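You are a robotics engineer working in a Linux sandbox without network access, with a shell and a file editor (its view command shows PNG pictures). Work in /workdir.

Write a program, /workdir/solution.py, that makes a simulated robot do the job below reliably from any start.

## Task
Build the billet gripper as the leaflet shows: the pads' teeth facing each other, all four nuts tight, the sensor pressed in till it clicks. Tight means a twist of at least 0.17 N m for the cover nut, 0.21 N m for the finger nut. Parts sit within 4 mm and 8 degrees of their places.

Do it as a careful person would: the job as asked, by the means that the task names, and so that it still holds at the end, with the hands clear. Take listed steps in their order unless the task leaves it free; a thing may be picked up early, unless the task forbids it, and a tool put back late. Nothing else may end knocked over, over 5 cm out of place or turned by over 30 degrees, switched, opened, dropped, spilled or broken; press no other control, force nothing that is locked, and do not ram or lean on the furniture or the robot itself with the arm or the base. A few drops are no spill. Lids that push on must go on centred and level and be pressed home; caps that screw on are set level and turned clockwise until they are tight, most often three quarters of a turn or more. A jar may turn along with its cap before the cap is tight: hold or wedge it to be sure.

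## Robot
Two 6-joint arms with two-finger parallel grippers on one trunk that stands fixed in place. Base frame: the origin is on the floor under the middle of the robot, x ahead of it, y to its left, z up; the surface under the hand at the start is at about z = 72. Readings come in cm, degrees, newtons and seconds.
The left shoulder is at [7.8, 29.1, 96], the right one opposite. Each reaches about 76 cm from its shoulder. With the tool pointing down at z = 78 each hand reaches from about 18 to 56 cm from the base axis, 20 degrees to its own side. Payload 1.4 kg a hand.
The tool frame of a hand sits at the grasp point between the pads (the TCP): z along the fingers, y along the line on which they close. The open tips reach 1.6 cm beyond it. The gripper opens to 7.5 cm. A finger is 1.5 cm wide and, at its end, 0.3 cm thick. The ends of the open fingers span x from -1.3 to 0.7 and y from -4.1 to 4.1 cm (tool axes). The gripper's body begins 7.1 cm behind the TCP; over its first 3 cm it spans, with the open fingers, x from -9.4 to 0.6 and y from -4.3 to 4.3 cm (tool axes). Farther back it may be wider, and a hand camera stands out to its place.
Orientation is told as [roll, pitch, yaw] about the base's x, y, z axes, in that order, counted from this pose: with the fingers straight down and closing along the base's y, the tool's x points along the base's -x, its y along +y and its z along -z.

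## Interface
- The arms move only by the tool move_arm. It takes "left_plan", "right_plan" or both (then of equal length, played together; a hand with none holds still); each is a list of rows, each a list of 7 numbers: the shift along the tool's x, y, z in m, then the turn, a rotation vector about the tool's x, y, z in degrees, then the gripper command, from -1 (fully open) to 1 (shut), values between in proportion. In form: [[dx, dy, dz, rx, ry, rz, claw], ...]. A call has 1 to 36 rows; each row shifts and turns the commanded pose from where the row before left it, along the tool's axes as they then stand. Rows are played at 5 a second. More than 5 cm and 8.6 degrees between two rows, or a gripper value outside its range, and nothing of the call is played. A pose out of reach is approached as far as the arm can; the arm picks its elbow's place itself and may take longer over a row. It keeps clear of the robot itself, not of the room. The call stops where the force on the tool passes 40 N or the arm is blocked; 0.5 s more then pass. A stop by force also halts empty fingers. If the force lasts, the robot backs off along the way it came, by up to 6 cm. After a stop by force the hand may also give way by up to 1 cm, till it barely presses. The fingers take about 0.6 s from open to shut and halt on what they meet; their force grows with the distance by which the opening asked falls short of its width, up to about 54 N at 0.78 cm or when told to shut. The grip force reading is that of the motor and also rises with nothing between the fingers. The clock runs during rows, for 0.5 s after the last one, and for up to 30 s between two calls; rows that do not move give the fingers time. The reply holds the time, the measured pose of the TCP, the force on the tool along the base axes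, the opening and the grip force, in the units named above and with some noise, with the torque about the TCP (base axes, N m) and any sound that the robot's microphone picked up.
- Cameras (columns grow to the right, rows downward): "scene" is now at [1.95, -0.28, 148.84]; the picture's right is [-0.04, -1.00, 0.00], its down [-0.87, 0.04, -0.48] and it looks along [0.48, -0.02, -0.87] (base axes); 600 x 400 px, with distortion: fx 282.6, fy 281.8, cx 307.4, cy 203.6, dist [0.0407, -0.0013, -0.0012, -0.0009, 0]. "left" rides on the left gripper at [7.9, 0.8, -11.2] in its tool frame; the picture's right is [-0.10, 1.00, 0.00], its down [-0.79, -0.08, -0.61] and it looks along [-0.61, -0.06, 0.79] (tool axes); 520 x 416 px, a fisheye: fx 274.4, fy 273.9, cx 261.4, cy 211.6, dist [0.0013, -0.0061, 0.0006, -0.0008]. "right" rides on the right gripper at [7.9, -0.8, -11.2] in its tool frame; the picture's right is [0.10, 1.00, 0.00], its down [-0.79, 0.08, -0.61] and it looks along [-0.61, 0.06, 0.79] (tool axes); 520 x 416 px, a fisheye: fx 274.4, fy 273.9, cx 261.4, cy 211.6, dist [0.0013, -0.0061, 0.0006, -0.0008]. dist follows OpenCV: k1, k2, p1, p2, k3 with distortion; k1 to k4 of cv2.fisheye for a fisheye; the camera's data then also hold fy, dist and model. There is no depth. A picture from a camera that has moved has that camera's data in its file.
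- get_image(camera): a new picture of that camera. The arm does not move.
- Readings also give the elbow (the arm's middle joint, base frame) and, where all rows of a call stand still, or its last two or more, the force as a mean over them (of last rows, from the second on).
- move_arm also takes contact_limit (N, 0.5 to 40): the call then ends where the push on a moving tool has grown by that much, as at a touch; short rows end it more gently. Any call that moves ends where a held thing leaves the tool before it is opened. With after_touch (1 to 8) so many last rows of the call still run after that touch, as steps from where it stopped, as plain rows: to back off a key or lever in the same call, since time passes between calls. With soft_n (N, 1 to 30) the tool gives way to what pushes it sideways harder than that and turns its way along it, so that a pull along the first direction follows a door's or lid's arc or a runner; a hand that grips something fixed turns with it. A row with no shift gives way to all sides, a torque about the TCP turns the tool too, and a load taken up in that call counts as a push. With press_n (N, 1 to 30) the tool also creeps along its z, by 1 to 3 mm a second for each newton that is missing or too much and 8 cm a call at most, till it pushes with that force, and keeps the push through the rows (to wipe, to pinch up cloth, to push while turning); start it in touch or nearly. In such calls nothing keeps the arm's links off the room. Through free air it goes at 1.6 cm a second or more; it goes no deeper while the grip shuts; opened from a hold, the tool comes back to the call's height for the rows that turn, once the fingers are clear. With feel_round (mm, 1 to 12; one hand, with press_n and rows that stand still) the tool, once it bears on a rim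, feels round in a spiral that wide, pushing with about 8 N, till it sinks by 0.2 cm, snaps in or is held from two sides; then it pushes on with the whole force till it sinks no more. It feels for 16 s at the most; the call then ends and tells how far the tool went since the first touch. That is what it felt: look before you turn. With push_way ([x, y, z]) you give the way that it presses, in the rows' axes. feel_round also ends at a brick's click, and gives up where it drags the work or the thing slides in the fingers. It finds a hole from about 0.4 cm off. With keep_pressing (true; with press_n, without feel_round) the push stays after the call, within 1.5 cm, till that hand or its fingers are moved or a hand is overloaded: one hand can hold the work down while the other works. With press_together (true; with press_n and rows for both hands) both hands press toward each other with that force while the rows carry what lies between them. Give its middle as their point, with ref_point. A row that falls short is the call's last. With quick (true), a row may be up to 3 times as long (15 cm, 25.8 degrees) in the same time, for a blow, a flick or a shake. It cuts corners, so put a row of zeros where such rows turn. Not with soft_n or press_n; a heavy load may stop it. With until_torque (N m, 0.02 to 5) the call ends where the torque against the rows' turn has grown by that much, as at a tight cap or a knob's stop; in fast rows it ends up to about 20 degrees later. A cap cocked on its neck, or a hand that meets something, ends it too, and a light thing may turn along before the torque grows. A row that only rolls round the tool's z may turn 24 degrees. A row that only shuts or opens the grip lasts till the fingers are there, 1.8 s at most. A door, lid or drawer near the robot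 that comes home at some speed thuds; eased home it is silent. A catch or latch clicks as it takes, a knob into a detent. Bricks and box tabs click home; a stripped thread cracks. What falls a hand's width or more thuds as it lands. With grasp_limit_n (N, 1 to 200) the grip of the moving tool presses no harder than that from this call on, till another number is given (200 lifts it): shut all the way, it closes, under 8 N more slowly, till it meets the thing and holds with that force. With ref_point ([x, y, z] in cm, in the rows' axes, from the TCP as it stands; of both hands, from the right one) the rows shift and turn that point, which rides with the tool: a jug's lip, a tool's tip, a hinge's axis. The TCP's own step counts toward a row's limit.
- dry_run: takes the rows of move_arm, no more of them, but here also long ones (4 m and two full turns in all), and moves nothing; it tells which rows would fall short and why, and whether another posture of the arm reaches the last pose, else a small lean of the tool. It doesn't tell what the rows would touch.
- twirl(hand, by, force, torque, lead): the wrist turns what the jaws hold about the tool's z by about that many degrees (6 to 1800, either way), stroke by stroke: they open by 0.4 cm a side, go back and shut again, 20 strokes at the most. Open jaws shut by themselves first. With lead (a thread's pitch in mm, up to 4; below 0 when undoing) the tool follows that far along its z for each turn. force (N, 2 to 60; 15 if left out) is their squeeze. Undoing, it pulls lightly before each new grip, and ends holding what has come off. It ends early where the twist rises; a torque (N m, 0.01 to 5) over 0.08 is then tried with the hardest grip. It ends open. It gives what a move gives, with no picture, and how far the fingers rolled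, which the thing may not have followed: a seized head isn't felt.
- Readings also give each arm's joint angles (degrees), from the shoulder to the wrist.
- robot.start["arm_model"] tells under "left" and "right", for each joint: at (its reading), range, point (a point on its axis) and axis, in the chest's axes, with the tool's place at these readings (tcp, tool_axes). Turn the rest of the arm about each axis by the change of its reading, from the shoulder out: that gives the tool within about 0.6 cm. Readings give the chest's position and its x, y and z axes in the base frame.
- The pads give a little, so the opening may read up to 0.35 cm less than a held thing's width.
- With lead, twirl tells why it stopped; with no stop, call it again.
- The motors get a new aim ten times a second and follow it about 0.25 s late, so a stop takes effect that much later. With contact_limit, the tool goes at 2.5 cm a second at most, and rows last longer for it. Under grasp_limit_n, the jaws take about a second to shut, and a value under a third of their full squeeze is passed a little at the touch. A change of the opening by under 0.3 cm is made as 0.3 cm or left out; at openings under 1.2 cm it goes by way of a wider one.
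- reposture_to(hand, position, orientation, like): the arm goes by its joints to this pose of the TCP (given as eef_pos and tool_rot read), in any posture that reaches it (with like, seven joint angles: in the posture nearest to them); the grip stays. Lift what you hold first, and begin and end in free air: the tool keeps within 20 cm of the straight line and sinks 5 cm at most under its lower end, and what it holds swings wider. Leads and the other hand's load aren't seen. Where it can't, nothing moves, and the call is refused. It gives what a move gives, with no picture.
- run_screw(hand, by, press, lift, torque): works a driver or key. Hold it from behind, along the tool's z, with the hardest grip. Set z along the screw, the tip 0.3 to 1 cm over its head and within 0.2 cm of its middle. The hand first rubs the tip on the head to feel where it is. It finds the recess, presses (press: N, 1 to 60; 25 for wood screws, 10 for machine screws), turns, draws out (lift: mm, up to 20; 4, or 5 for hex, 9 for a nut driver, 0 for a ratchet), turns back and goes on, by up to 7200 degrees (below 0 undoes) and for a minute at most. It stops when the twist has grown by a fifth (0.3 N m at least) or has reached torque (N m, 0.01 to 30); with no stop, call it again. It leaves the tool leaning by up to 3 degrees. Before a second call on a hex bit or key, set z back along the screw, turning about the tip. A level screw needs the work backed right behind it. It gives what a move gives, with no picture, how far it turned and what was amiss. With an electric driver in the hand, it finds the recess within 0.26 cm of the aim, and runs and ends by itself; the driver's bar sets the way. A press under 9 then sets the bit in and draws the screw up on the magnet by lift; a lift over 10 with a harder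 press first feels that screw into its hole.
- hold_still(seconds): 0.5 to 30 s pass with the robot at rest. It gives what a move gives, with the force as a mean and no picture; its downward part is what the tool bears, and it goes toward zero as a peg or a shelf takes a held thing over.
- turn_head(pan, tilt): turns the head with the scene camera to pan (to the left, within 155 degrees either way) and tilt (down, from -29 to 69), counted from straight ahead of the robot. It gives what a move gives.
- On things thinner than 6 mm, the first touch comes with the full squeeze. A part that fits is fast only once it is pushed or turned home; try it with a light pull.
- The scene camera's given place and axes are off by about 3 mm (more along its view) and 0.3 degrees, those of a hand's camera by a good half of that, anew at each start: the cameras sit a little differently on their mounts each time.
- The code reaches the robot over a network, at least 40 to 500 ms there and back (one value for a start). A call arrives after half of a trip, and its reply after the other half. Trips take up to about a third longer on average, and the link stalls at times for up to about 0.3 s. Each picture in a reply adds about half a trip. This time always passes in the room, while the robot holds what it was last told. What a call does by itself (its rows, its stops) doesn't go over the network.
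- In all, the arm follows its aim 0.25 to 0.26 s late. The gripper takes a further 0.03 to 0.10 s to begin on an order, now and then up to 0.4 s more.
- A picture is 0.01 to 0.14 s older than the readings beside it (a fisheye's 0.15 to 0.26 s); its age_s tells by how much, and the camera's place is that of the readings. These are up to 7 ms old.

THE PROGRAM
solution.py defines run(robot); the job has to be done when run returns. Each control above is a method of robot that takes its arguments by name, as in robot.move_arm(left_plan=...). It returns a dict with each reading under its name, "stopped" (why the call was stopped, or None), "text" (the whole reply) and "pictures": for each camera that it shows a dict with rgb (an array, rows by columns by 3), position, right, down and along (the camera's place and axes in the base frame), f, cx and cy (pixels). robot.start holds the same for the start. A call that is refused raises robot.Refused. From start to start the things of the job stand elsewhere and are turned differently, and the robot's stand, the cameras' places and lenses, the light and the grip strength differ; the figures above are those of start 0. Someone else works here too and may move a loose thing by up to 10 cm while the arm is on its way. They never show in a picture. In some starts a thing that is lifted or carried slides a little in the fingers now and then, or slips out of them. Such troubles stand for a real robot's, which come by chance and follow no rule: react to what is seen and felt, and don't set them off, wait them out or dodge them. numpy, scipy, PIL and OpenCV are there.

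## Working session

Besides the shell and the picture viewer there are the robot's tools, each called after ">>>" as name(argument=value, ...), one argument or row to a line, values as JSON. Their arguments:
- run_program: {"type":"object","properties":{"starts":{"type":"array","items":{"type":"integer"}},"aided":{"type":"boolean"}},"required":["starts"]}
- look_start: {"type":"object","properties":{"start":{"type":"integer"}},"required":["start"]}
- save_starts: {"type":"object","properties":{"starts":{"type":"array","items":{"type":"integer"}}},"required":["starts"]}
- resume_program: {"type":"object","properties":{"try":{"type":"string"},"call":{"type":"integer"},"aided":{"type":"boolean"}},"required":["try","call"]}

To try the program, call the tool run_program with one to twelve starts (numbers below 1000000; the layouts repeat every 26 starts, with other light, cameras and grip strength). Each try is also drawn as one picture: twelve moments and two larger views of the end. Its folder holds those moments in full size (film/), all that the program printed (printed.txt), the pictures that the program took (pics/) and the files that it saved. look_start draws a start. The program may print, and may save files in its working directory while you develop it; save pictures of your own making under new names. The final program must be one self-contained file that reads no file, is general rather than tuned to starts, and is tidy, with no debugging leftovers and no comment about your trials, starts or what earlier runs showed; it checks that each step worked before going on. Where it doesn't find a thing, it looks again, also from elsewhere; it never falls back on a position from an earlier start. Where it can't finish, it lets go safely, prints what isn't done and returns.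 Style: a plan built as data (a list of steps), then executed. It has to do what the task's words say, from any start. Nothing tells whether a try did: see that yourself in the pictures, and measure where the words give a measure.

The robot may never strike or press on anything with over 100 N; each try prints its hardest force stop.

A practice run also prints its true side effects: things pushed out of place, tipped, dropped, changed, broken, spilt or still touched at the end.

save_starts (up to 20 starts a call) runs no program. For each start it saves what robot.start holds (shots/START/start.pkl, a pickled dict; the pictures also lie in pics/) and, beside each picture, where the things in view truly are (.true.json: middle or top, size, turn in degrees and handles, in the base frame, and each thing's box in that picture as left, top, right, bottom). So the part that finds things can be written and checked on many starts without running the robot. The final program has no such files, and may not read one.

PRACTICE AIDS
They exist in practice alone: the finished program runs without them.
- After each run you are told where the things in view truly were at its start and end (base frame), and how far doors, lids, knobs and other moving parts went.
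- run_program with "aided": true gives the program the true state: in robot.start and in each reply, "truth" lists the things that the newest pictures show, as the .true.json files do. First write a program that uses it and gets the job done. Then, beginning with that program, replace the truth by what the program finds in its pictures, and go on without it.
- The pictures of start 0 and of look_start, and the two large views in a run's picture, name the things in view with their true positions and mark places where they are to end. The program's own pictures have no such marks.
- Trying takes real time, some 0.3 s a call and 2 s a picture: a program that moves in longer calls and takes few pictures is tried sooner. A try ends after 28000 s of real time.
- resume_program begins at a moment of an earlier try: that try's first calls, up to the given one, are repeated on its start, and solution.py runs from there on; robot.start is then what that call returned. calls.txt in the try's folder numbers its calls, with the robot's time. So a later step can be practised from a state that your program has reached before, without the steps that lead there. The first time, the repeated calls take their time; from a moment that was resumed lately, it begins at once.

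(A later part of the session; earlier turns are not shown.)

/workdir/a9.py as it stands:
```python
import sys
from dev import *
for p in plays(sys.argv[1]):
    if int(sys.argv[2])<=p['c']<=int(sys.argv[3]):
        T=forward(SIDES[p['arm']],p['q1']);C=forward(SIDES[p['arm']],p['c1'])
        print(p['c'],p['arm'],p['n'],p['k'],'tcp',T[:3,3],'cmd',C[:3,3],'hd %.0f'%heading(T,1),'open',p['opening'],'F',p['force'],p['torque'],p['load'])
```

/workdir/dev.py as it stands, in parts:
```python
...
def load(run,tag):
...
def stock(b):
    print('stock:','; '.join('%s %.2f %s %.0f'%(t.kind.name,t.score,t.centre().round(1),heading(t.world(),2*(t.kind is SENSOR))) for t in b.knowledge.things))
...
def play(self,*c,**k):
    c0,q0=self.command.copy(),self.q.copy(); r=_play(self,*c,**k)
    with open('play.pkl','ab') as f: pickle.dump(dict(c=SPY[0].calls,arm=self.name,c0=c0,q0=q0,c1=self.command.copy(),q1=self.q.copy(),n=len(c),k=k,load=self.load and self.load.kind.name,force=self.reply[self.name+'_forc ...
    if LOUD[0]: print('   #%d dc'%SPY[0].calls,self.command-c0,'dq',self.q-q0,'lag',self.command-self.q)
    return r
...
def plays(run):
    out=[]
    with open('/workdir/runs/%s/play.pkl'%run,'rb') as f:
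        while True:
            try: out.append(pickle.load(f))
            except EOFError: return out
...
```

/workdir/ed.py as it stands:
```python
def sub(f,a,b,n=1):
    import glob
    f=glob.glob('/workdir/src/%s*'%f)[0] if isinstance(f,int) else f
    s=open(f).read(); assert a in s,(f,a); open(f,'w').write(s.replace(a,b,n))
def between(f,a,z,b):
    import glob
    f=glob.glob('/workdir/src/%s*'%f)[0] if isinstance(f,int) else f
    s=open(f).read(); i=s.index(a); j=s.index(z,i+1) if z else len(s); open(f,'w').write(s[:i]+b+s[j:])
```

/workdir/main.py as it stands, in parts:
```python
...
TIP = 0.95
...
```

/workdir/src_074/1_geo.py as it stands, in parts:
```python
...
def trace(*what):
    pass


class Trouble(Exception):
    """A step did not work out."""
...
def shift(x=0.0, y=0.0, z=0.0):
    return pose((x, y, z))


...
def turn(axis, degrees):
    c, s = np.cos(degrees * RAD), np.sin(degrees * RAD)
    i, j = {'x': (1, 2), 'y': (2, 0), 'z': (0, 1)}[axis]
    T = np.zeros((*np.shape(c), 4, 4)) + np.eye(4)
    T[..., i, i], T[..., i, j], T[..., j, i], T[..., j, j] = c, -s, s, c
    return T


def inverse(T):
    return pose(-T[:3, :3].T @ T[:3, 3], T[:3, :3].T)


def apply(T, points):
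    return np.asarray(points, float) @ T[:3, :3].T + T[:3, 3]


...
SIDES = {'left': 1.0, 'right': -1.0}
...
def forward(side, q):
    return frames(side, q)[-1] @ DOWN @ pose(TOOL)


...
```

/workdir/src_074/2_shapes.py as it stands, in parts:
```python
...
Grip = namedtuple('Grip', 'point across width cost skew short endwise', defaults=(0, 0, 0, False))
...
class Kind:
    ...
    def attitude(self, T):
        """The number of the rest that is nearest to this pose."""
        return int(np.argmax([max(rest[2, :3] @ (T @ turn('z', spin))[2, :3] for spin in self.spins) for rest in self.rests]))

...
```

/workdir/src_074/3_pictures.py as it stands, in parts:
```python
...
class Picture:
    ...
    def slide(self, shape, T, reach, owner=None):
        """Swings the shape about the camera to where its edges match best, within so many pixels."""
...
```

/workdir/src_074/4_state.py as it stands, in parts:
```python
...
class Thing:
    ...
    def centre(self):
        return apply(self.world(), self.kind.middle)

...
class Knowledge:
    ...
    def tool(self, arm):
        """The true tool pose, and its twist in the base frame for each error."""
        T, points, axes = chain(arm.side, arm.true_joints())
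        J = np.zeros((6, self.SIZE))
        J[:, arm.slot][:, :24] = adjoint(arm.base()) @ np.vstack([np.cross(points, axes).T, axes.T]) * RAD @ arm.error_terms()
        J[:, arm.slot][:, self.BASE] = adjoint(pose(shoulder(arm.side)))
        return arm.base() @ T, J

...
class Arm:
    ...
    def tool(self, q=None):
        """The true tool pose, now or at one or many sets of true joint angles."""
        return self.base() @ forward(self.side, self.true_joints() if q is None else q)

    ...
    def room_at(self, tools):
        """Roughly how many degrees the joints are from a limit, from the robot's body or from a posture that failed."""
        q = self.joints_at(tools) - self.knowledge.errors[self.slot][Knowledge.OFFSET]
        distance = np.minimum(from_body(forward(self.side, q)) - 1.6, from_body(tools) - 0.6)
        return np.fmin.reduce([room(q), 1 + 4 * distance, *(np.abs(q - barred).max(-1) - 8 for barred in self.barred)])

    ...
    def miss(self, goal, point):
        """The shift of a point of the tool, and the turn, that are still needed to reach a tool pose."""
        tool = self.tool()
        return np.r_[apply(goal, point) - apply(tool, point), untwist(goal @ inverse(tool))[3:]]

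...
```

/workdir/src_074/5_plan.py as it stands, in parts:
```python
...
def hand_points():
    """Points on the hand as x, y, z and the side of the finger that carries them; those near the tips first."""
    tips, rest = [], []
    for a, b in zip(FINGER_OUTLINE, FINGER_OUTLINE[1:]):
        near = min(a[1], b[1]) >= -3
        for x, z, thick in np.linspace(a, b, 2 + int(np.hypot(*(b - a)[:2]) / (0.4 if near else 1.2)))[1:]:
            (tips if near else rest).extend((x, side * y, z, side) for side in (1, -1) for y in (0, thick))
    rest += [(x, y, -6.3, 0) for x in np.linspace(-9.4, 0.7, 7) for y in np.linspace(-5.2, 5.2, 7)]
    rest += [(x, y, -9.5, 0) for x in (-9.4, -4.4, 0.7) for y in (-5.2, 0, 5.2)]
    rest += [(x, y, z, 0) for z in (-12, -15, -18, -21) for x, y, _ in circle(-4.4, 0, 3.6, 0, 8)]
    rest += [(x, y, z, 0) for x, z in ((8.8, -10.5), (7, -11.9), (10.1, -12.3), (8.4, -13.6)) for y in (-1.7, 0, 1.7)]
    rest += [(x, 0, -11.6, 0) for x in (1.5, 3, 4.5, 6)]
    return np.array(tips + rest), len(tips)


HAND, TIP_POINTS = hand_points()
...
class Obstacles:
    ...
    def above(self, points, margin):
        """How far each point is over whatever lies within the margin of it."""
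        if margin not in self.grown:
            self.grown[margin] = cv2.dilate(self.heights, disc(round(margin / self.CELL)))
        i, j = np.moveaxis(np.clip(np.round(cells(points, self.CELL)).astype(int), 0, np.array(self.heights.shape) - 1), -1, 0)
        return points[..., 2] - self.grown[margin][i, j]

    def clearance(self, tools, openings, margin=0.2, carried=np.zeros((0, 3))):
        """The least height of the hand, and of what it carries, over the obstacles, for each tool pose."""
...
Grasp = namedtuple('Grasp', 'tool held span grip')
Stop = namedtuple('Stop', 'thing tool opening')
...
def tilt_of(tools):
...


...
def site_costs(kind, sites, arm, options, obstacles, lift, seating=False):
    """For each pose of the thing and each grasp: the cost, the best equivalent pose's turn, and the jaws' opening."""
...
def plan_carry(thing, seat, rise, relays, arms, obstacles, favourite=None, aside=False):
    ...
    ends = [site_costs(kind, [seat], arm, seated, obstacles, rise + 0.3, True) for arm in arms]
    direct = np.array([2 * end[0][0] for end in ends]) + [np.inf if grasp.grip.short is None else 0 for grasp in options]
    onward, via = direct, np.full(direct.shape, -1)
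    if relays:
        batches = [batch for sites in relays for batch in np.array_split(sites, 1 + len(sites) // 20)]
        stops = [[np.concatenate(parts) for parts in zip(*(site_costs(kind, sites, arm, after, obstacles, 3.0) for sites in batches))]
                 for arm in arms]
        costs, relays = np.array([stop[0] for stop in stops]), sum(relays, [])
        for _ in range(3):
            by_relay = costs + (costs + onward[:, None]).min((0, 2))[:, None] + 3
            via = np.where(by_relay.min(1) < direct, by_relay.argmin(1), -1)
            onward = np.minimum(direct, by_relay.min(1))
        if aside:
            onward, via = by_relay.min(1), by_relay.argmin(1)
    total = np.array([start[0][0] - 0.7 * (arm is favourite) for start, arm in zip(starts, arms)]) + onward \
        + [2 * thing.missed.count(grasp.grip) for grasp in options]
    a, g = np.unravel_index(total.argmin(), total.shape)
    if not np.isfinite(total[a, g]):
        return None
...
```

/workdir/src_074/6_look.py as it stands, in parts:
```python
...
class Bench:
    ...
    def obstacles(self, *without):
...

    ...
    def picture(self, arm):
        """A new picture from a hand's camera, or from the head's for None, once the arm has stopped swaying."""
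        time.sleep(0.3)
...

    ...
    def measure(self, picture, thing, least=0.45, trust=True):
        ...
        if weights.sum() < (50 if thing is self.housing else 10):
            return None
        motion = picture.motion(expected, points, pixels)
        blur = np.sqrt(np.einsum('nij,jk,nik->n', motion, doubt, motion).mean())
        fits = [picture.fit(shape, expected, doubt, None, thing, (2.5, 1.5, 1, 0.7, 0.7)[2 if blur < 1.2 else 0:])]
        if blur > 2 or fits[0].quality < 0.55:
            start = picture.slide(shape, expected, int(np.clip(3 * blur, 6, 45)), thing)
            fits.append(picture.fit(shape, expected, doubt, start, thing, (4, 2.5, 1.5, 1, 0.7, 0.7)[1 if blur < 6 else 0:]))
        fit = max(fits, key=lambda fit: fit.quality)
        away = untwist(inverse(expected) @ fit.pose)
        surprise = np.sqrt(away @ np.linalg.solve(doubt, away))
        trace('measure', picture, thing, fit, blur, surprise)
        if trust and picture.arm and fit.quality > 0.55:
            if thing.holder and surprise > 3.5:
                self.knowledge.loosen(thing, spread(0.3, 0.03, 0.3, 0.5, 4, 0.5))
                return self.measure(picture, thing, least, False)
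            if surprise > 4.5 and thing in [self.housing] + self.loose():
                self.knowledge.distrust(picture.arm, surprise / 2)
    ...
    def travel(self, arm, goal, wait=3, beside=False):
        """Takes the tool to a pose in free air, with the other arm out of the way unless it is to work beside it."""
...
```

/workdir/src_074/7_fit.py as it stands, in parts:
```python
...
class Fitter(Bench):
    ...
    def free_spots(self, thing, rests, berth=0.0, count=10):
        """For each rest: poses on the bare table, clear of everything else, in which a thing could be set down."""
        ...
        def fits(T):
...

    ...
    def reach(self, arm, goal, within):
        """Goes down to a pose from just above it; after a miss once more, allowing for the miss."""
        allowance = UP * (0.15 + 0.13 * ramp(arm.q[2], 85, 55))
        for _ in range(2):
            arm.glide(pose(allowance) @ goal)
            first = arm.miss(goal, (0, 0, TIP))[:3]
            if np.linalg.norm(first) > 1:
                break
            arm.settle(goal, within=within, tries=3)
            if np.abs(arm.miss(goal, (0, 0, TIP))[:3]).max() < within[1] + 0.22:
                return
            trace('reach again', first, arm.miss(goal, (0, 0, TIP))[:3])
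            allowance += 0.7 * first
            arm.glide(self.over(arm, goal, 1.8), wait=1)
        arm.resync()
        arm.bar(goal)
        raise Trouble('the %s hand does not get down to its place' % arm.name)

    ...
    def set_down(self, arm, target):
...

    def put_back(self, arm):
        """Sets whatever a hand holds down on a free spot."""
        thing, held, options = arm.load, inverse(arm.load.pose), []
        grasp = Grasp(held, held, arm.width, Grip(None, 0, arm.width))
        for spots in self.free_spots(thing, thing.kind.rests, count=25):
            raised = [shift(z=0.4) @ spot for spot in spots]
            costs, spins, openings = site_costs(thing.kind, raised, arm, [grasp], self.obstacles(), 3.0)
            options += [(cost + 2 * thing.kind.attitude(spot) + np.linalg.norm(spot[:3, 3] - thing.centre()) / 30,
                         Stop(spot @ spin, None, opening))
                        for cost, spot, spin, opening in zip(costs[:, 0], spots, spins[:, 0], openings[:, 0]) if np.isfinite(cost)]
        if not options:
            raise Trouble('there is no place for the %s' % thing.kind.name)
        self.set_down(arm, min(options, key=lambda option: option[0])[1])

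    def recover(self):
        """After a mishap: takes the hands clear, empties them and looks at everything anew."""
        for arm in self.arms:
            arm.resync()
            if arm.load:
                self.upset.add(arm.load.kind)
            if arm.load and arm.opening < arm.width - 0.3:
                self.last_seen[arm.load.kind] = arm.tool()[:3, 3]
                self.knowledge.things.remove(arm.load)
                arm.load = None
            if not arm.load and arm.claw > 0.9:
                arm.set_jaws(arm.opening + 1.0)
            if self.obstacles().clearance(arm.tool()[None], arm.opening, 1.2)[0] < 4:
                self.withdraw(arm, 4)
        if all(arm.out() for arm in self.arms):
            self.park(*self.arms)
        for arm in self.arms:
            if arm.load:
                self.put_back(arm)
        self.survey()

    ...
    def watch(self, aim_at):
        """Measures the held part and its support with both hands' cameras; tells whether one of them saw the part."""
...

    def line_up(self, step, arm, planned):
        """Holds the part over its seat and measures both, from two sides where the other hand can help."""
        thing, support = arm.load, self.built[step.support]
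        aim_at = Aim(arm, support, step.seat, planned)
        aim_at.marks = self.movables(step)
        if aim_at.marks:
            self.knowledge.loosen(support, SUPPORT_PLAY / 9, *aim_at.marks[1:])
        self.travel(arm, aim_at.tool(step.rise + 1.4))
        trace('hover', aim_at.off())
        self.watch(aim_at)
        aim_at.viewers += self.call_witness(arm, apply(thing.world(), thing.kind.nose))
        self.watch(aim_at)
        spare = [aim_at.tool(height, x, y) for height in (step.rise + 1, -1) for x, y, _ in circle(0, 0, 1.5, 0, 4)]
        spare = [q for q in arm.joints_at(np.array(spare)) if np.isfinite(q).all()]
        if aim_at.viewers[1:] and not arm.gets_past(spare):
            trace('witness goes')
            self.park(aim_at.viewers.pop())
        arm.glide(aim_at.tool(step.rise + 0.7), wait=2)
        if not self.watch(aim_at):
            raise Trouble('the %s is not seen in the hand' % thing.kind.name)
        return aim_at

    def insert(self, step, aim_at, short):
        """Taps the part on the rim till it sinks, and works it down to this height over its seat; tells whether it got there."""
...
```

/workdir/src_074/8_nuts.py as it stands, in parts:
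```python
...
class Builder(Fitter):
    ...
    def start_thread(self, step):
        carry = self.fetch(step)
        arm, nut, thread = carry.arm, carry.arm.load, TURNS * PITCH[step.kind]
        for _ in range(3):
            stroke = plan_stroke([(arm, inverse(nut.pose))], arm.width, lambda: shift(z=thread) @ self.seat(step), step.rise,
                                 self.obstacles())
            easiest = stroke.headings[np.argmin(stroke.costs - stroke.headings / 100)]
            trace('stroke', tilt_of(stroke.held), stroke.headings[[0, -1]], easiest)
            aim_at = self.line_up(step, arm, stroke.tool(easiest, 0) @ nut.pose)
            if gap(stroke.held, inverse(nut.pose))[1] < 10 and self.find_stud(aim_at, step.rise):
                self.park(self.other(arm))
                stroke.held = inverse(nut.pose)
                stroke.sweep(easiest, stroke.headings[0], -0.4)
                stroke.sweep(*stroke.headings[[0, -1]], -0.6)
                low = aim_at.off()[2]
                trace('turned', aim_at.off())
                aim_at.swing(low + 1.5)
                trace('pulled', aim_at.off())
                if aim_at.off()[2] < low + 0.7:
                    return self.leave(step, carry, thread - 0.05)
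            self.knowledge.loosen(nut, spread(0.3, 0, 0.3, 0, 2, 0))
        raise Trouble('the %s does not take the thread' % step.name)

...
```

```bash
cd /workdir && python a9.py 074_start77 1078 1098 2>&1 | cut -c1-220; cat t42.py; cat dev.py | head -120
```

```text
1079 right 3 {'pace': 1.0, 'wait': 3} tcp [39.9  -6.46 88.46] cmd [39.74 -6.46 87.72] hd 119 open 7.48 F [-0.2, -1.1, 1.7] [0.0, 0.02, 0.0] None
1081 right 2 {'pace': 1.0, 'wait': 3} tcp [ 20.57 -33.34  80.66] cmd [ 20.36 -33.38  80.4 ] hd 98 open 7.48 F [0.1, 0.2, 1.2] [0.02, 0.03, 0.02] None
1083 right 2 {'pace': 1.0, 'wait': 3} tcp [ 18.73 -34.41  76.48] cmd [ 18.72 -34.28  76.27] hd 51 open 6.09 F [-0.2, 0.9, 1.3] [0.02, 0.07, 0.05] None
1086 right 3 {} tcp [ 18.6  -34.38  74.28] cmd [ 18.64 -34.46  73.77] hd 51 open 6.09 F [-1.2, 1.2, 3.8] [-0.31, -0.27, 0.16] None
1087 right 1 {'pace': 0.4, 'wait': 1} tcp [ 18.61 -34.39  74.28] cmd [ 18.67 -34.47  73.38] hd 51 open 6.09 F [-0.8, 2.5, 6.7] [-0.61, -0.47, 0.31] None
1088 right 1 {'pace': 0.4, 'wait': 1} tcp [ 18.63 -34.4   74.29] cmd [ 18.65 -34.54  72.96] hd 51 open 6.09 F [1.3, 3.9, 9.7] [-0.84, -0.62, 0.41] None
1089 right 1 {'pace': 0.4, 'wait': 1} tcp [ 18.63 -34.41  74.29] cmd [ 18.64 -34.58  72.51] hd 51 open 6.05 F [1.7, 2.0, 12.6] [-1.11, -0.85, 0.47] None
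1090 right 2 {'wait': 1} tcp [ 18.45 -34.27  75.73] cmd [ 18.46 -34.31  76.06] hd 51 open 6.09 F [2.2, -0.3, -1.5] [0.0, -0.05, -0.01] None
1093 right 2 {} tcp [ 18.74 -34.41  74.35] cmd [ 18.74 -34.42  74.35] hd 51 open 6.09 F [-0.6, 0.4, 0.0] [-0.02, 0.02, -0.02] None
1094 right 1 {'pace': 0.4, 'wait': 1} tcp [ 18.74 -34.45  74.3 ] cmd [ 18.51 -34.38  73.71] hd 51 open 6.09 F [-0.7, 1.5, 4.9] [-0.28, -0.41, 0.13] None
1095 right 1 {'pace': 0.4, 'wait': 1} tcp [ 18.72 -34.47  74.32] cmd [ 18.32 -34.42  73.27] hd 51 open 6.09 F [-0.1, -0.1, 9.7] [-0.49, -0.82, -0.07] None
1096 right 1 {'pace': 0.4, 'wait': 1} tcp [ 18.69 -34.49  74.35] cmd [ 18.18 -34.38  72.8 ] hd 51 open 6.09 F [0.8, 1.4, 13.9] [-0.87, -1.1, 0.13] None
1097 right 2 {'wait': 1} tcp [ 18.48 -34.27  75.77] cmd [ 18.47 -34.27  76.06] hd 51 open 6.09 F [0.8, -0.9, -1.5] [0.02, -0.02, 0.0] None
from dev import *
main.trace=lambda *a:None
for tag in ('t719','t920'):
    b=load('074_start61',tag); a=b.arms[1]; t=a.load; held=inverse(t.pose); step=STEPS[7]
    print('tips in finger frame',apply(held,(0,0,TIP)),'tilt',tilt_of(held),'roll',held[2,1],'lowest',apply(held,HAND[:TIP_POINTS,:3])[:,2].min())
    g=Grasp(held,held,a.width,Grip(None,0,a.width))
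    print('seat cost',site_costs(FINGER,[b.seat(step)],a,[g],b.obstacles(),step.rise+.3,True)[0],'posture',posture_cost(a,(b.seat(step)@held)[None],step.rise+.3,4.0),a.joints_at(b.seat(step)@held),a.joints_at(shift(z=3.3)@b.seat(step)@held))
    for spots in b.free_spots(t,t.kind.rests,count=25):
        print([np.isfinite(site_costs(FINGER,[shift(z=h)@s for s in spots],a,[g],b.obstacles(),3.0)[0]).sum() for h in (.4,1,1.6)],len(spots))
"""development helpers: tracing, drawing, state saving"""
import sys,pickle,time,os,traceback
import main
from main import *
np.set_printoptions(precision=2,suppress=True,linewidth=220)
class Spy:
    def __init__(s,robot): s._r=robot; s.calls=0; s.start=robot.start; s.Refused=robot.Refused; s.truth=None; s.npic=0; s.time=0
    def __getattr__(s,n):
        if n.startswith('_'): raise AttributeError(n)
        f=getattr(s._r,n)
        def g(**k):
            r=f(**k); s.calls+=1; s.npic+=n=='get_image'; s.time=r.get('time',s.time)
            if r.get("truth"): s.truth=r["truth"]
            extra=[l for l in r['text'].split('\n') if not l.startswith(('left','right','chest','head','time','stops so'))]
            if extra and n!='get_image': print('   #%d %s: %s'%(s.calls,n,extra))
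            return r
        return g
TRUE={'piston':'piston','slider':'slider','cover':'plate','cover nut':'cover nut','finger':'gripper finger','finger nut':'finger nut','pad':'pad','sensor':'sensor'}
ROUTE=[]; QUIET=set(); SPY=[None]; SAVE=[True]
def overlay(picture,items,size=420,gain=1.4):
    a=np.clip(255*(picture.rgb[:,:,::-1]/255.*gain)**0.8,0,255).astype(np.uint8)
    U=np.vstack([picture.outline(sh,T,o)[1] for sh,T,o in items]+[np.zeros((0,2))]); h,w=a.shape[:2]
    c=(max(0,int(U[:,0].min())-14),max(0,int(U[:,1].min())-14),min(w,int(U[:,0].max())+14),min(h,int(U[:,1].max())+14)) if len(U) else (0,0,w,h)
    k=size/max(c[2]-c[0],c[3]-c[1]); a=cv2.resize(a[c[1]:c[3],c[0]:c[2]],None,fx=k,fy=k,interpolation=cv2.INTER_CUBIC)
    for u in (U-c[:2]+.5)*k-.5: cv2.circle(a,(int(u[0]*16),int(u[1]*16)),13,(0,0,255),-1,cv2.LINE_AA,4)
    return a[::-1,::-1].copy() if picture.fisheye else a
def trace(what,*a):
    c=SPY[0].calls if SPY[0] else 0
    if what=='measure':
        picture,thing,fit,blur,surprise=a
        if SPY[0] and picture.arm:
            with open('meas.pkl','ab') as f: pickle.dump(dict(c=c,arm=picture.arm.name,q=picture.arm.q,cmd=picture.arm.command,mount=picture.arm.mount,kind=thing.kind.name,held=thing.holder and thing.holder.name,T=fit.pose,told=fit.told,quality=fit.quality,npic=SPY[0].npic),f)
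        if thing.kind.name not in QUIET or surprise>3.5 or fit.quality<.55: print('  #%d %s sees %s%s q%.2f n%d blur %.1f surprise %.1f'%(c,picture.arm.name[0] if picture.arm else 'head',thing.kind.name,'(held)' if thing.holder else '',fit.quality,fit.amount,blur,surprise))
        if SAVE[0]:
            os.makedirs('m',exist_ok=True); im=overlay(picture,[(thing.kind.shape,fit.pose,thing)]); cv2.putText(im,'%d q%.2f'%(c,fit.quality),(3,14),0,.5,(0,255,255),1); cv2.imwrite('m/%04d_%s.jpg'%(c,thing.kind.name.replace(' ','')),im)
    elif what=='route': ROUTE.append(a[0]); del ROUTE[:-18]
    elif what=='trouble': save(a[0],'t%d'%c); traceback.print_exc(limit=-4,file=sys.stdout) if 'free way' in str(sys.exc_info()[1]) else 0
    elif what=='done':
        save(a[0],str(a[1]))
        if a[1]==0: stock(a[0])
        else: tru(a[0],TRUE[STEPS[a[1]-1].kind.name])
    else: print('#%d'%c,what,*[np.round(x,2) if isinstance(x,(float,np.floating)) else x for x in a])
main.trace=trace
def spy(robot): SPY[0]=Spy(robot); return SPY[0]
KINDS={k.name:k for k in PARTS+(HOUSING,BLOCK)}
class P(pickle.Pickler):
    def persistent_id(s,o):
        if isinstance(o,Kind): return o.name
        if isinstance(o,Spy): return 'robot'
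        if isinstance(o,Step): return '#'+o.name
class U(pickle.Unpickler):
    def persistent_load(s,i): return SPY[0] if i=='robot' else next(s for s in STEPS if s.name==i[1:]) if i[0]=='#' else KINDS[i]
def save(b,tag):
    with open('state_%s.pkl'%tag,'wb') as f: P(f).dump((b,SPY[0].calls))
    print('== saved',tag,'at call',SPY[0].calls,'time',SPY[0].time,'real %.0f'%(time.time()-T0))
def load(run,tag):
    b,c=U(open('/workdir/runs/%s/state_%s.pkl'%(run,tag),'rb')).load()
    if SPY[0]: SPY[0].calls=c
    K=b.knowledge
    if len(K.errors)<K.SIZE:
        ix=np.r_[0:30,36:66,72:K.SIZE]; e=np.zeros(K.SIZE); e[ix]=K.errors; D=np.zeros((K.SIZE,K.SIZE)); D[np.ix_(ix,ix)]=K.doubt; K.errors,K.doubt=e,D
        b.arms[0].slot=slice(0,36); b.arms[1].slot=slice(36,72)
        for t in K.things: t.slot=slice(t.slot.start+12,t.slot.stop+12)
    b.knowledge.arms=b.arms; b.__class__=Builder
    for a in b.arms: a.barred=getattr(a,'barred',[]); a.backlash=getattr(a,'backlash',np.zeros(6)); a.rest=aim((22,54*a.side,99),55*a.side,0)
    if not hasattr(b,'paper'): b.paper=np.zeros(EXTENT,bool)
    b.last_seen=getattr(b,'last_seen',{}); b.refuted=getattr(b,'refuted',[]); b.upset=getattr(b,'upset',set())
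    for t in b.knowledge.things: t.missed=getattr(t,"missed",[]); t.failures=getattr(t,"failures",0)
    for s in STEPS:
        if s.name in b.built: b.built[s.name].step=s
    return b
def fresh(robot):
    b=Builder(robot); b.survey(); b.built['housing']=b.housing; stock(b)
    for a in b.arms: b.calibrate(a); b.park(a)
    print(b.housing.pose[:3,3],heading(b.housing.pose),[b.knowledge.errors[a.slot][[0,1,2,3,4,5,24,25,26]] for a in b.arms])
    return b
def tru(b,name):
    for t in SPY[0].truth or []:
        if name in t['name']: print('   TRUE',t['name'],t['centre'],t['yaw'],t['tilt'])
def heading(T,k=0): return np.arctan2(T[1,k],T[0,k])/RAD
def stock(b):
    print('stock:','; '.join('%s %.2f %s %.0f'%(t.kind.name,t.score,t.centre().round(1),heading(t.world(),2*(t.kind is SENSOR))) for t in b.knowledge.things))
T0=time.time()

def meas(run):
    out=[]
    with open('/workdir/runs/%s/meas.pkl'%run,'rb') as f:
        while True:
            try: out.append(pickle.load(f))
            except EOFError: return out

_play=Arm.play; LOUD=[False]
def play(self,*c,**k):
    c0,q0=self.command.copy(),self.q.copy(); r=_play(self,*c,**k)
    with open('play.pkl','ab') as f: pickle.dump(dict(c=SPY[0].calls,arm=self.name,c0=c0,q0=q0,c1=self.command.copy(),q1=self.q.copy(),n=len(c),k=k,load=self.load and self.load.kind.name,force=self.reply[self.name+'_force'],torque=self.reply[self.name+'_torque'],opening=self.opening),f)
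    if LOUD[0]: print('   #%d dc'%SPY[0].calls,self.command-c0,'dq',self.q-q0,'lag',self.command-self.q)
    return r
Arm.play=play
def plays(run):
    out=[]
    with open('/workdir/runs/%s/play.pkl'%run,'rb') as f:
        while True:
            try: out.append(pickle.load(f))
            except EOFError: return out
_follow=Arm.follow
def follow(self,*r,**k):
    a=r[-2] if len(r)>1 else self.q; res=_follow(self,*r,**k)
    if r:
      with open('follow.pkl','ab') as f: pickle.dump(dict(c=SPY[0].calls,arm=self.name,a=a,b=r[-1],q=self.q,cmd=self.command,k=k,load=self.load and self.load.kind.name,com=None if self.load is None else apply(self.load.pose,self.load.kind.middle),by=sys._getframe(1).f_code.co_name+'/'+sys._getframe(2).f_code.co_name),f)
    return res
Arm.follow=follow
def logs(run,name):
    out=[]
    try:
      with open('/workdir/runs/%s/%s.pkl'%(run,name),'rb') as f:
        while True: out.append(pickle.load(f))
    except (EOFError,FileNotFoundError): return out
def snap(b,a,name,point=None,r=70,k=4):
    p=b.picture(a); im=np.clip(255*(p.rgb[:,:,::-1]/255.*1.4)**0.75,0,255).astype(np.uint8)
    if point is not None:
```

```bash
cd /workdir && cat > t43.py <<'E'
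from dev import *
main.trace=lambda *a:None
b=load('074_start77','t1098'); stock(b)
a=b.arms[1]; T=a.tool(); print(T, tilt_of(T))
T=shift(z=74.28-T[2,3])@T
pts=apply(T,HAND[:,:3]+np.outer(HAND[:,3],(0,6.1/2,0)))
k=np.argsort(pts[TIP_POINTS:,2])[:8]+TIP_POINTS
print(np.c_[HAND[k],pts[k]]); print(pts[:TIP_POINTS,2].min())
print(b.obstacles().above(pts[k],0.8))
E
python t43.py; grep -n "stock\|TRUE" runs/074_start77/log.txt | head -5 | cut -c1-900; ls runs/074_start77 | head -50; sed -n '/^#1079/,/^#1100/p' runs/074_start77/log.txt | cut -c1-250
```

```text
stock: housing 1.00 [49.4 -8.3 76.2] -45; finger nut 0.88 [52.2 -5.5 81.7] 46; finger nut 0.87 [ 46.6 -11.1  81.7] 45; piston 0.88 [49.3 -8.2 78. ] -45; pad 0.87 [46.6 -0.2 80.7] -137; cover nut 0.63 [55.5 -2.2 80.1] -45; finger 0.82 [49.5 -2.6 80.3] -137; block 0.72 [ 23.2 -28.8  72.8] 135; slider 0.68 [52.2 -5.5 79.1] 46; slider 0.75 [ 46.5 -11.1  79.1] 45; sensor 0.79 [ 24.8 -12.1  72.6] 60; cover nut 0.79 [ 43.3 -14.4  80.1] -45; pad 0.86 [ 18.  -34.   72.6] 92; cover 0.89 [49.4 -8.3 78.9] 45; finger 0.76 [43.9 -8.2 80.2] -137
[[ -0.61   0.6   -0.52  18.31]
 [  0.46   0.8    0.39 -34.22]
 [  0.65  -0.    -0.76  75.31]
 [  0.     0.     0.     1.  ]] -40.42493384200856
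[[ -6.3    1.59  -3.62   1.    26.81 -34.81  72.95]
 [ -6.3    0.    -3.62   1.    25.86 -36.08  72.95]
 [ -6.3    0.    -3.62  -1.    22.19 -40.96  72.96]
 [ -6.3   -1.59  -3.62  -1.    21.24 -42.22  72.96]
 [ -7.     1.88  -4.25   1.    27.73 -35.14  72.97]
 [ -7.     0.    -4.25   1.    26.61 -36.64  72.98]
 [ -7.     0.    -4.25  -1.    22.94 -41.52  72.98]
 [ -7.    -1.88  -4.25  -1.    21.82 -43.02  72.98]]
72.73687468495382
[1.19 1.19 1.19 1.19 1.21 1.21 1.21 1.21]
3:stock: housing 1.00 [49.4 -8.3 76.3] -45; finger nut 0.87 [ 43.5 -27.5  72.6] 0; finger nut 0.86 [35.8 -5.2 72.6] 0; piston 0.83 [38.7  5.9 75.3] 0; pad 0.83 [47.   4.4 72.7] 51; cover 0.83 [67.3 -5.6 72.4] 69; cover nut 0.79 [29.9 -8.5 72.6] 0; finger 0.75 [50.  18.  72.7] 114; finger 0.74 [63.2 15.2 72.7] 105; block 0.73 [ 23.1 -29.   72.9] 134; slider 0.71 [ 56.1 -19.   74.7] 167; slider 0.67 [ 35.  -32.1  74.7] 28; sensor 0.64 [ 24.9 -12.3  72.7] 57; slider 0.53 [ 78.6 -10.5  74.7] 162
28:   TRUE wedge piston [49.3, -8.3, 78.2] 122.0 0
45:   TRUE jaw slider [35.0, -32.0, 74.8] 30.0 0
46:   TRUE jaw slider [52.2, -5.6, 79.4] 45.0 0
73:   TRUE jaw slider [46.5, -11.3, 79.4] 45.0 0
calls.txt
film
film.png
follow.pkl
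log.txt
m
meas.pkl
pics
play.pkl
printed.txt
solution.py
state_0.pkl
state_1.pkl
state_10.pkl
state_11.pkl
state_12.pkl
state_13.pkl
state_2.pkl
state_3.pkl
state_4.pkl
state_5.pkl
state_6.pkl
state_7.pkl
state_8.pkl
state_9.pkl
state_t1098.pkl
state_t733.pkl
```

```bash
cd /workdir && grep -n "FINGER_OUTLINE" -A6 src/2_shapes.py | head -40; grep -n "def gripper_shape" -A16 src/2_shapes.py; ls runs/074_start77/film; sed -n 1085,1093p runs/074_start77/calls.txt | cut -c1-200; grep -n "#109[0-9]\|#108[0-9]" runs/074_start77/log.txt | cut -c1-300
```

```text
209:FINGER_OUTLINE = np.array([(0.7, -6.3, 2.45), (0.7, -5.5, 2.45), (0.7, -3, 1.3), (0.7, -1, 0.7), (0.7, 1.1, 0.35),
210-                           (0.45, 1.6, 0.3), (-0.5, 1.6, 0.3), (-1.3, 0.9, 0.35), (-3.4, -1, 0.7),
211-                           (-5.6, -3, 1.3), (-8.4, -5.5, 2.45), (-9, -6.3, 2.45)])
212-
213-
214-def gripper_shape(opening):
215-    s = Shape()
--
217:        for outline in (FINGER_OUTLINE[2:-2], FINGER_OUTLINE[[0, 1, 2, -3, -2, -1]]):
218-            s.solid('dark', [(x, side * (opening / 2 + k * thick), z) for x, z, thick in outline for k in (0, 1)])
219-    s.solid('dark', square(-9.4, 0.7, -5.2, 5.2, -20), square(-9.4, 0.7, -5.2, 5.2, -6.3))
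220-    return s
221-
222-
223-def fingertips_shape():
214:def gripper_shape(opening):
215-    s = Shape()
216-    for side in (1, -1):
217-        for outline in (FINGER_OUTLINE[2:-2], FINGER_OUTLINE[[0, 1, 2, -3, -2, -1]]):
218-            s.solid('dark', [(x, side * (opening / 2 + k * thick), z) for x, z, thick in outline for k in (0, 1)])
219-    s.solid('dark', square(-9.4, 0.7, -5.2, 5.2, -20), square(-9.4, 0.7, -5.2, 5.2, -6.3))
220-    return s
221-
222-
223-def fingertips_shape():
224-    """The outline of the wide open fingers as the hand's own camera sees it."""
225-    s = Shape(0.08)
226-    outline = np.array([(-5.6, 4.19, -3), (-3.4, 3.96, -1), (-1.3, 3.79, 0.9), (-0.45, 3.78, 1.6), (0.49, 3.78, 1.6),
227-                        (0.53, 4.03, 1.6), (0.7, 4.055, 1), (0.7, 4.37, -1), (0.7, 5.14, -3)])
228-    for line in (outline, outline * [1, -1, 1]):
229-        for a, b in zip(line, line[1:]):
230-            s.line(a, b)
00_0s.png
01_82s.png
02_147s.png
03_278s.png
04_435s.png
05_739s.png
06_911s.png
07_1252s.png
08_1506s.png
09_2064s.png
10_2336s.png
11_2577s.png
1085 2309.5 s get_image
1086 2311.1 s move_arm
1087 2312.3 s move_arm
1088 2313.5 s move_arm
1089 2314.7 s move_arm
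1090 2316.1 s move_arm
1091 2317.5 s move_arm
1092 2318.5 s reposture_to
1093 2319.5 s reposture_to
467:#1080 support True [ 0.03  0.13 -0.1 ] [0.12 0.1  0.1 ]
468:#1082 carry pad right 13.92 relay Grip(point=(0, 0, 1.0), across=51, width=4.45, cost=4.0, skew=0, short=None, endwise=False) -40.0 -40.0
469:#1089 reach again [ 0.01 -0.05 -0.39] [-0.   -0.04 -0.49]
470:   #1091 move_arm: ['stopped in row 2 (right hand): the force on the tool passed its limit at 40 N (the readings are from after the stop); the commanded pose is now the measured one']
471:#1096 reach again [-0.13  0.01 -0.43] [-0.11  0.04 -0.53]
```

```bash
cd /workdir && cat > t44.py <<'E'
from dev import *
import glob,os
# lowest rear tilt used in picks, over the recent dev runs
for run in sorted(glob.glob('runs/0[67]*_start*')):
    if not os.path.exists(run+'/play.pkl'): continue
    P=plays(os.path.basename(run))
    for p in P:
        T=forward(SIDES[p['arm']],p['q1'])
        if tilt_of(T)<-30 and T[2,3]<75.2 and p['k'].get('grasp_limit_n') and p['load'] is None and p['opening']<5.2:
            print(run[5:],p['c'],p['arm'],'tilt %.1f z %.2f'%(tilt_of(T),T[2,3]),p['force'],p['torque'],p['opening'])
E
python t44.py | tail -40
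```

```text
060_start29 69 left tilt -32.1 z 73.64 [0.2, 0.3, -0.5] [0.01, 0.0, 0.01] 4.03
060_start29 85 left tilt -39.6 z 74.14 [-1.8, 1.3, 1.8] [-0.01, 0.11, 0.0] 2.2
060_start29 120 right tilt -34.1 z 73.73 [1.8, 0.9, 0.0] [-0.04, 0.04, 0.01] 3.02
060_start29 158 right tilt -35.1 z 73.96 [-1.1, 0.9, -0.2] [0.04, 0.0, -0.02] 4.82
061_start13 968 right tilt -30.9 z 74.51 [-1.4, -1.3, 2.5] [0.0, 0.11, 0.04] 1.28
061_start2 1074 right tilt -32.8 z 73.56 [-1.0, 0.0, 2.4] [-0.07, 0.0, 0.02] 1.26
061_start29 1264 right tilt -34.1 z 73.88 [-3.4, -1.5, 1.3] [0.03, 0.02, -0.01] 1.26
061_start3 1242 right tilt -33.2 z 73.88 [-2.4, -2.3, 2.1] [-0.08, 0.06, 0.02] 1.28
061_start33 1005 right tilt -39.2 z 73.75 [-0.2, -0.8, 2.6] [0.27, 0.22, -0.03] 1.25
063_start17 1050 right tilt -31.3 z 73.36 [-1.7, 1.2, 1.1] [0.05, -0.06, 0.0] 1.26
063_start20 507 left tilt -36.2 z 74.72 [0.2, -0.5, -0.3] [0.02, -0.01, -0.02] 3.97
067_start40 1127 left tilt -37.7 z 74.56 [0.0, -0.9, 1.8] [0.04, -0.02, -0.02] 1.27
067_start41 1163 right tilt -34.9 z 74.15 [-1.8, 0.0, 1.5] [0.0, -0.01, -0.03] 1.27
067_start43 1029 right tilt -32.7 z 73.70 [0.0, -2.0, 2.0] [0.04, -0.01, -0.01] 1.25
067_start45 941 right tilt -31.3 z 73.56 [-1.4, -0.7, 1.6] [-0.01, 0.06, 0.0] 1.25
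067_start46 1102 right tilt -32.2 z 73.30 [0.2, -1.6, 1.2] [0.05, 0.0, 0.04] 1.27
067_start47 1219 right tilt -30.0 z 74.25 [-0.6, -0.3, 0.8] [-0.07, 0.05, 0.0] 1.27
067_start48 1006 right tilt -38.3 z 73.59 [-3.4, -0.2, 1.9] [-0.04, 0.04, -0.01] 1.26
067_start49 1020 right tilt -30.7 z 73.14 [-1.2, -1.1, 1.7] [0.08, -0.04, -0.06] 1.26
070_start42 1011 right tilt -40.8 z 74.29 [-2.7, -2.1, 2.8] [0.36, 0.02, 0.03] 1.26
070_start50 1081 right tilt -34.9 z 73.95 [-3.3, 1.5, 3.5] [-0.06, -0.01, 0.01] 1.26
070_start51 1198 right tilt -39.8 z 74.18 [-2.6, -0.3, 5.2] [0.59, -0.27, 0.13] 1.25
070_start53 1080 right tilt -33.7 z 74.06 [-0.4, -2.3, 2.0] [0.03, 0.08, -0.04] 1.26
070_start55 1530 right tilt -33.8 z 74.03 [-1.0, -3.1, 2.9] [-0.03, 0.08, 0.02] 1.27
070_start68 987 right tilt -30.3 z 74.15 [0.4, 0.0, 1.6] [-0.01, 0.0, 0.01] 1.28
072_start69 1007 right tilt -31.9 z 73.37 [-2.1, 0.6, 1.1] [0.0, 0.08, -0.01] 1.27
072_start70 1364 left tilt -30.8 z 73.71 [-1.7, -0.9, 0.7] [-0.03, -0.01, 0.0] 2.74
072_start71 1021 right tilt -31.6 z 73.58 [-1.5, -0.7, 1.6] [-0.01, 0.06, 0.0] 1.25
074_start58 1083 left tilt -36.9 z 73.98 [1.1, 1.2, 1.8] [-0.2, 0.14, -0.01] 1.28
074_start73 1328 right tilt -35.0 z 74.22 [-2.6, -0.4, 1.4] [-0.03, -0.01, -0.03] 1.27
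074_start76 1086 right tilt -35.0 z 74.02 [0.3, 0.2, -0.3] [0.02, 0.0, -0.03] 1.28
074_start77 1174 right tilt -39.9 z 74.18 [-3.0, -1.9, 4.5] [0.42, -0.19, 0.09] 1.26
074_start79 1055 right tilt -33.4 z 74.04 [-1.2, -3.5, 0.9] [0.04, 0.03, 0.03] 1.25
```

```bash
cd /workdir && cat > e1.py <<'E'
from ed import *
sub(5,"""    rest += [(x, y, -6.3, 0) for x in np.linspace(-9.4, 0.7, 7)""","""    rest += [(-9.4, side * y, -5.2, side) for side in (1, -1) for y in (0, 1.2, 2.45)]
    rest += [(x, y, -6.3, 0) for x in np.linspace(-9.4, 0.7, 7)""")
sub(7,'''"""Goes down to a pose from just above it; after a miss once more, allowing for the miss."""''',
 '''"""Goes down to a pose from just above it; after a miss once more, allowing for the miss, unless something is in the way."""''')
sub(7,"""            trace('reach again', first, arm.miss(goal, (0, 0, TIP))[:3])
""","""            trace('reach again', first, arm.miss(goal, (0, 0, TIP))[:3], arm.reply[arm.name + '_force'])
            if arm.reply[arm.name + '_force'][2] > 9:
                break
""")
between(7,"    def put_back(self, arm):","    def recover(self):",'''    def put_back(self, arm):
        """Sets whatever a hand holds down on a free spot, or lets it go as low over one as the fingertips allow."""
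        thing, held, options = arm.load, inverse(arm.load.pose), []
        grasp, sites = Grasp(held, held, arm.width, Grip(None, 0, arm.width)), self.free_spots(thing, thing.kind.rests, count=25)
        for height in (0, 0.6, 1.2, 2):
            for spots in sites:
                raised = [shift(z=height + 0.4) @ spot for spot in spots]
                costs, spins, openings = site_costs(thing.kind, raised, arm, [grasp], self.obstacles(), 3.0)
                options += [(cost + 2 * thing.kind.attitude(spot) + np.linalg.norm(spot[:3, 3] - thing.centre()) / 30,
                             Stop(shift(z=height) @ spot @ spin, None, opening))
                            for cost, spot, spin, opening in zip(costs[:, 0], spots, spins[:, 0], openings[:, 0]) if np.isfinite(cost)]
            if options:
                return self.set_down(arm, min(options, key=lambda option: option[0])[1])
        raise Trouble('there is no place for the %s' % thing.kind.name)

''')
sub(7,'''    def line_up(self, step, arm, planned):
''','''    def check_hold(self, step, aim_at, short):
        """Makes sure that the hand can take the part down to this height over its seat, as the part now sits in the grip."""
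        arm, tools = aim_at.arm, np.array([aim_at.tool(short + 0.4), aim_at.tool(step.rise + 0.7)])
        trace('hold', self.obstacles().clearance(tools, arm.width, 0)[0], arm.room_at(tools))
        if not (self.obstacles().clearance(tools, arm.width, 0)[0] > 0 and arm.room_at(tools).min() > 0):
            raise Trouble('the %s sits badly in the hand' % step.kind.name)

    def line_up(self, step, arm, planned, short):
''')
sub(7,"""        self.travel(arm, aim_at.tool(step.rise + 1.4))
""","""        self.check_hold(step, aim_at, short)
        self.travel(arm, aim_at.tool(step.rise + 1.4))
""")
sub(7,"""        self.watch(aim_at)
        spare = [aim_at""","""        self.watch(aim_at)
        self.check_hold(step, aim_at, short)
        spare = [aim_at""")
sub(8,"""        for _ in range(3):
            if self.insert(step, self.line_up(step, carry.arm, carry.target.thing), short + carry.grasp.grip.short):
""","""        lowest = short + carry.grasp.grip.short
        for _ in range(3):
            if self.insert(step, self.line_up(step, carry.arm, carry.target.thing, lowest), lowest):
""")
sub(8,"stroke.tool(easiest, 0) @ nut.pose)","stroke.tool(easiest, 0) @ nut.pose, thread)")
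sub(9,"tries=6","tries=10")
sub(6,"""        fit = max(fits, key=lambda fit: fit.quality)
        away""","""        if thing.holder and blur > 6 and thing.kind.size.max() > 4:
            about = inverse(thing.pose) @ shift(z=TIP)
            for pitch in (-14, -7, 7, 14):
                start = picture.slide(shape, expected @ about @ turn('y', pitch) @ inverse(about), 15, thing)
                fits.append(picture.fit(shape, expected, doubt, start, thing, (4, 2.5, 1.5, 1, 0.7, 0.7)))
        fit = max(fits, key=lambda fit: fit.quality)
        away""")
E
python e1.py && sh build.sh && grep -n "def slide" -A24 src/3_pictures.py && grep -n "def fit" -A40 src/3_pictures.py | head -60; grep -n "sees finger(held)\|Trouble\|== saved" runs/074_start61/log.txt | sed -n 8,60p | cut -c1-150
```

```text
103:    def slide(self, shape, T, reach, owner=None):
104-        """Swings the shape about the camera to where its edges match best, within so many pixels."""
105-        points, pixels, normals, weights = self.outline(shape, T, owner)
106-        if weights.sum() < 3:
107-            return T
108-        grey = self.light.mean(2, keepdims=True)
109-        layers = np.concatenate([grey, 1.41 * (self.light - grey)], 2)
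110-        gx, gy = (cv2.Sobel(layers, cv2.CV_32F, *order) / (8 * (grey + 30)) for order in ((1, 0), (0, 1)))
111-        xx, xy, yy = (gx * gx).sum(2), (gx * gy).sum(2), (gy * gy).sum(2)
112-        grain = cv2.GaussianBlur(np.stack([xx - yy, 2 * xy], -1) / (xx + yy + 0.035 ** 2)[..., None], (0, 0), 1.5)
113-        grain = np.pad(grain, ((reach, reach), (reach, reach), (0, 0)))
114-        cells = np.round(pixels[:, ::-1]).astype(int)
115-        low, high = cells.min(0), cells.max(0) + 1
116-        stencil = np.zeros((*(high - low), 2), np.float32)
117-        nx, ny = normals.T
118-        np.add.at(stencil, tuple((cells - low).T), np.c_[nx * nx - ny * ny, 2 * nx * ny] * weights[:, None])
119-        match = cv2.matchTemplate(grain[low[0]:high[0] + 2 * reach, low[1]:high[1] + 2 * reach], stencil, cv2.TM_CCORR)
120-        centre = apply(T, points.mean(0))[None]
121-        swing = np.linalg.pinv(self.motion(np.eye(4), centre, self.project(centre))[0, :, 3:])
122-        return twist(np.r_[0, 0, 0, swing @ (np.array(cv2.minMaxLoc(match)[3]) - reach)]) @ T
123-
124-
125-Fit = namedtuple('Fit', 'pose told quality amount')
126-Find = namedtuple('Find', 'score kind pose')
127-
83:    def fit(self, shape, expected, doubt, start=None, owner=None, widths=(2.5, 1.5, 1, 0.7, 0.7)):
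84-        """Draws the shape's edges onto the picture's; gives the pose, what the picture tells and how well it fits."""
85-        T, prior = expected if start is None else start, np.linalg.inv(doubt)
86-        for width in widths:
87-            points, pixels, normals, weights = self.outline(shape, T, owner)
88-            if weights.sum() < 3:
89-                return Fit(T, np.zeros((6, 6)), 0.0, 0.0)
90-            offsets, strengths = self.crossings(pixels, normals, np.ceil(2.5 * width + 1))
91-            J = np.einsum('nij,ni->nj', self.motion(T, points, pixels), normals)
92-            away, step = untwist(inverse(expected) @ T), np.zeros(6)
93-            for _ in range(4):
94-                pull = strengths * np.exp(-0.5 * ((offsets - (J @ step)[:, None]) / width) ** 2)
95-                total = pull.sum(1)
96-                target = (pull * offsets).sum(1) / np.maximum(total, 1e-9)
97-                support = weights * total / (total + 0.25)
98-                told = J.T @ (J * support[:, None]) / width ** 2
99-                step = np.linalg.solve(told + prior, J.T @ (support * target) / width ** 2 - prior @ away)
100-            T = T @ twist(step)
101-        return Fit(T, told, support.sum() / weights.sum(), weights.sum())
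102-
103-    def slide(self, shape, T, reach, owner=None):
104-        """Swings the shape about the camera to where its edges match best, within so many pixels."""
105-        points, pixels, normals, weights = self.outline(shape, T, owner)
106-        if weights.sum() < 3:
107-            return T
108-        grey = self.light.mean(2, keepdims=True)
109-        layers = np.concatenate([grey, 1.41 * (self.light - grey)], 2)
110-        gx, gy = (cv2.Sobel(layers, cv2.CV_32F, *order) / (8 * (grey + 30)) for order in ((1, 0), (0, 1)))
111-        xx, xy, yy = (gx * gx).sum(2), (gx * gy).sum(2), (gy * gy).sum(2)
112-        grain = cv2.GaussianBlur(np.stack([xx - yy, 2 * xy], -1) / (xx + yy + 0.035 ** 2)[..., None], (0, 0), 1.5)
113-        grain = np.pad(grain, ((reach, reach), (reach, reach), (0, 0)))
114-        cells = np.round(pixels[:, ::-1]).astype(int)
115-        low, high = cells.min(0), cells.max(0) + 1
116-        stencil = np.zeros((*(high - low), 2), np.float32)
117-        nx, ny = normals.T
118-        np.add.at(stencil, tuple((cells - low).T), np.c_[nx * nx - ny * ny, 2 * nx * ny] * weights[:, None])
119-        match = cv2.matchTemplate(grain[low[0]:high[0] + 2 * reach, low[1]:high[1] + 2 * reach], stencil, cv2.TM_CCORR)
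120-        centre = apply(T, points.mean(0))[None]
121-        swing = np.linalg.pinv(self.motion(np.eye(4), centre, self.project(centre))[0, :, 3:])
122-        return twist(np.r_[0, 0, 0, swing @ (np.array(cv2.minMaxLoc(match)[3]) - reach)]) @ T
123-
169:== saved 5 at call 409 time 795.4 real 651
248:== saved 6 at call 589 time 1143.5 real 837
259:  #630 l sees finger(held) q0.63 n265 blur 0.7 surprise 5.2
277:== saved 7 at call 669 time 1281.3 real 939
289:  #713 r sees finger(held) q0.26 n260 blur 0.8 surprise 3.3
290:  #713 r sees finger(held) q0.53 n261 blur 6.6 surprise 8.5
291:  #713 r sees finger(held) q0.40 n254 blur 27.1 surprise 5.7
295:  #717 r sees finger(held) q0.39 n254 blur 27.1 surprise 5.9
296:  #717 r sees finger(held) q0.40 n254 blur 27.8 surprise 6.0
297:  #717 r sees finger(held) q0.39 n254 blur 38.3 surprise 5.6
300:Trouble: a straight move is out of reach.
301:== saved t719 at call 719 time 1383.6 real 1005
305:  #733 r sees finger(held) q0.65 n280 blur 0.9 surprise 7.8
310:  #759 r sees finger(held) q0.64 n260 blur 3.6 surprise 4.2
312:Trouble: the right hand was stopped on its way: stopped in row 9 (right hand): the held thing left the tool; the commanded pose is now the measure
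313:== saved t762 at call 762 time 1474.2 real 1059
322:  #790 r sees finger(held) q0.48 n280 blur 3.5 surprise 3.7
323:  #790 r sees finger(held) q0.48 n280 blur 7.6 surprise 3.3
324:  #790 r sees finger(held) q0.48 n281 blur 28.0 surprise 2.9
326:  #792 r sees finger(held) q0.45 n281 blur 0.9 surprise 1.9
327:  #792 r sees finger(held) q0.47 n274 blur 7.3 surprise 2.4
328:  #792 r sees finger(held) q0.48 n279 blur 30.0 surprise 1.9
332:  #796 r sees finger(held) q0.44 n279 blur 0.9 surprise 1.5
333:  #796 r sees finger(held) q0.45 n276 blur 7.1 surprise 1.3
334:  #796 r sees finger(held) q0.45 n277 blur 29.0 surprise 0.7
337:  #800 r sees finger(held) q0.56 n298 blur 1.1 surprise 5.2
366:  #914 r sees finger(held) q0.48 n302 blur 0.8 surprise 2.3
372:Trouble: a straight move is out of reach.
373:== saved t920 at call 920 time 1699.5 real 1198
377:Trouble: there is no place for the finger.
378:== saved t930 at call 930 time 1720.3 real 1205
379:Trouble: there is no place for the finger.
380:== saved t932 at call 932 time 1722.3 real 1206
381:Trouble: there is no place for the finger.
382:== saved t934 at call 934 time 1724.2 real 1207
384:Trouble: there is no place for the finger.
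385:== saved t936 at call 936 time 1726.1 real 1208
386:Trouble: there is no place for the finger.
387:== saved t938 at call 938 time 1728.0 real 1209
388:Trouble: there is no place for the finger.
389:== saved t940 at call 940 time 1730.0 real 1211
```

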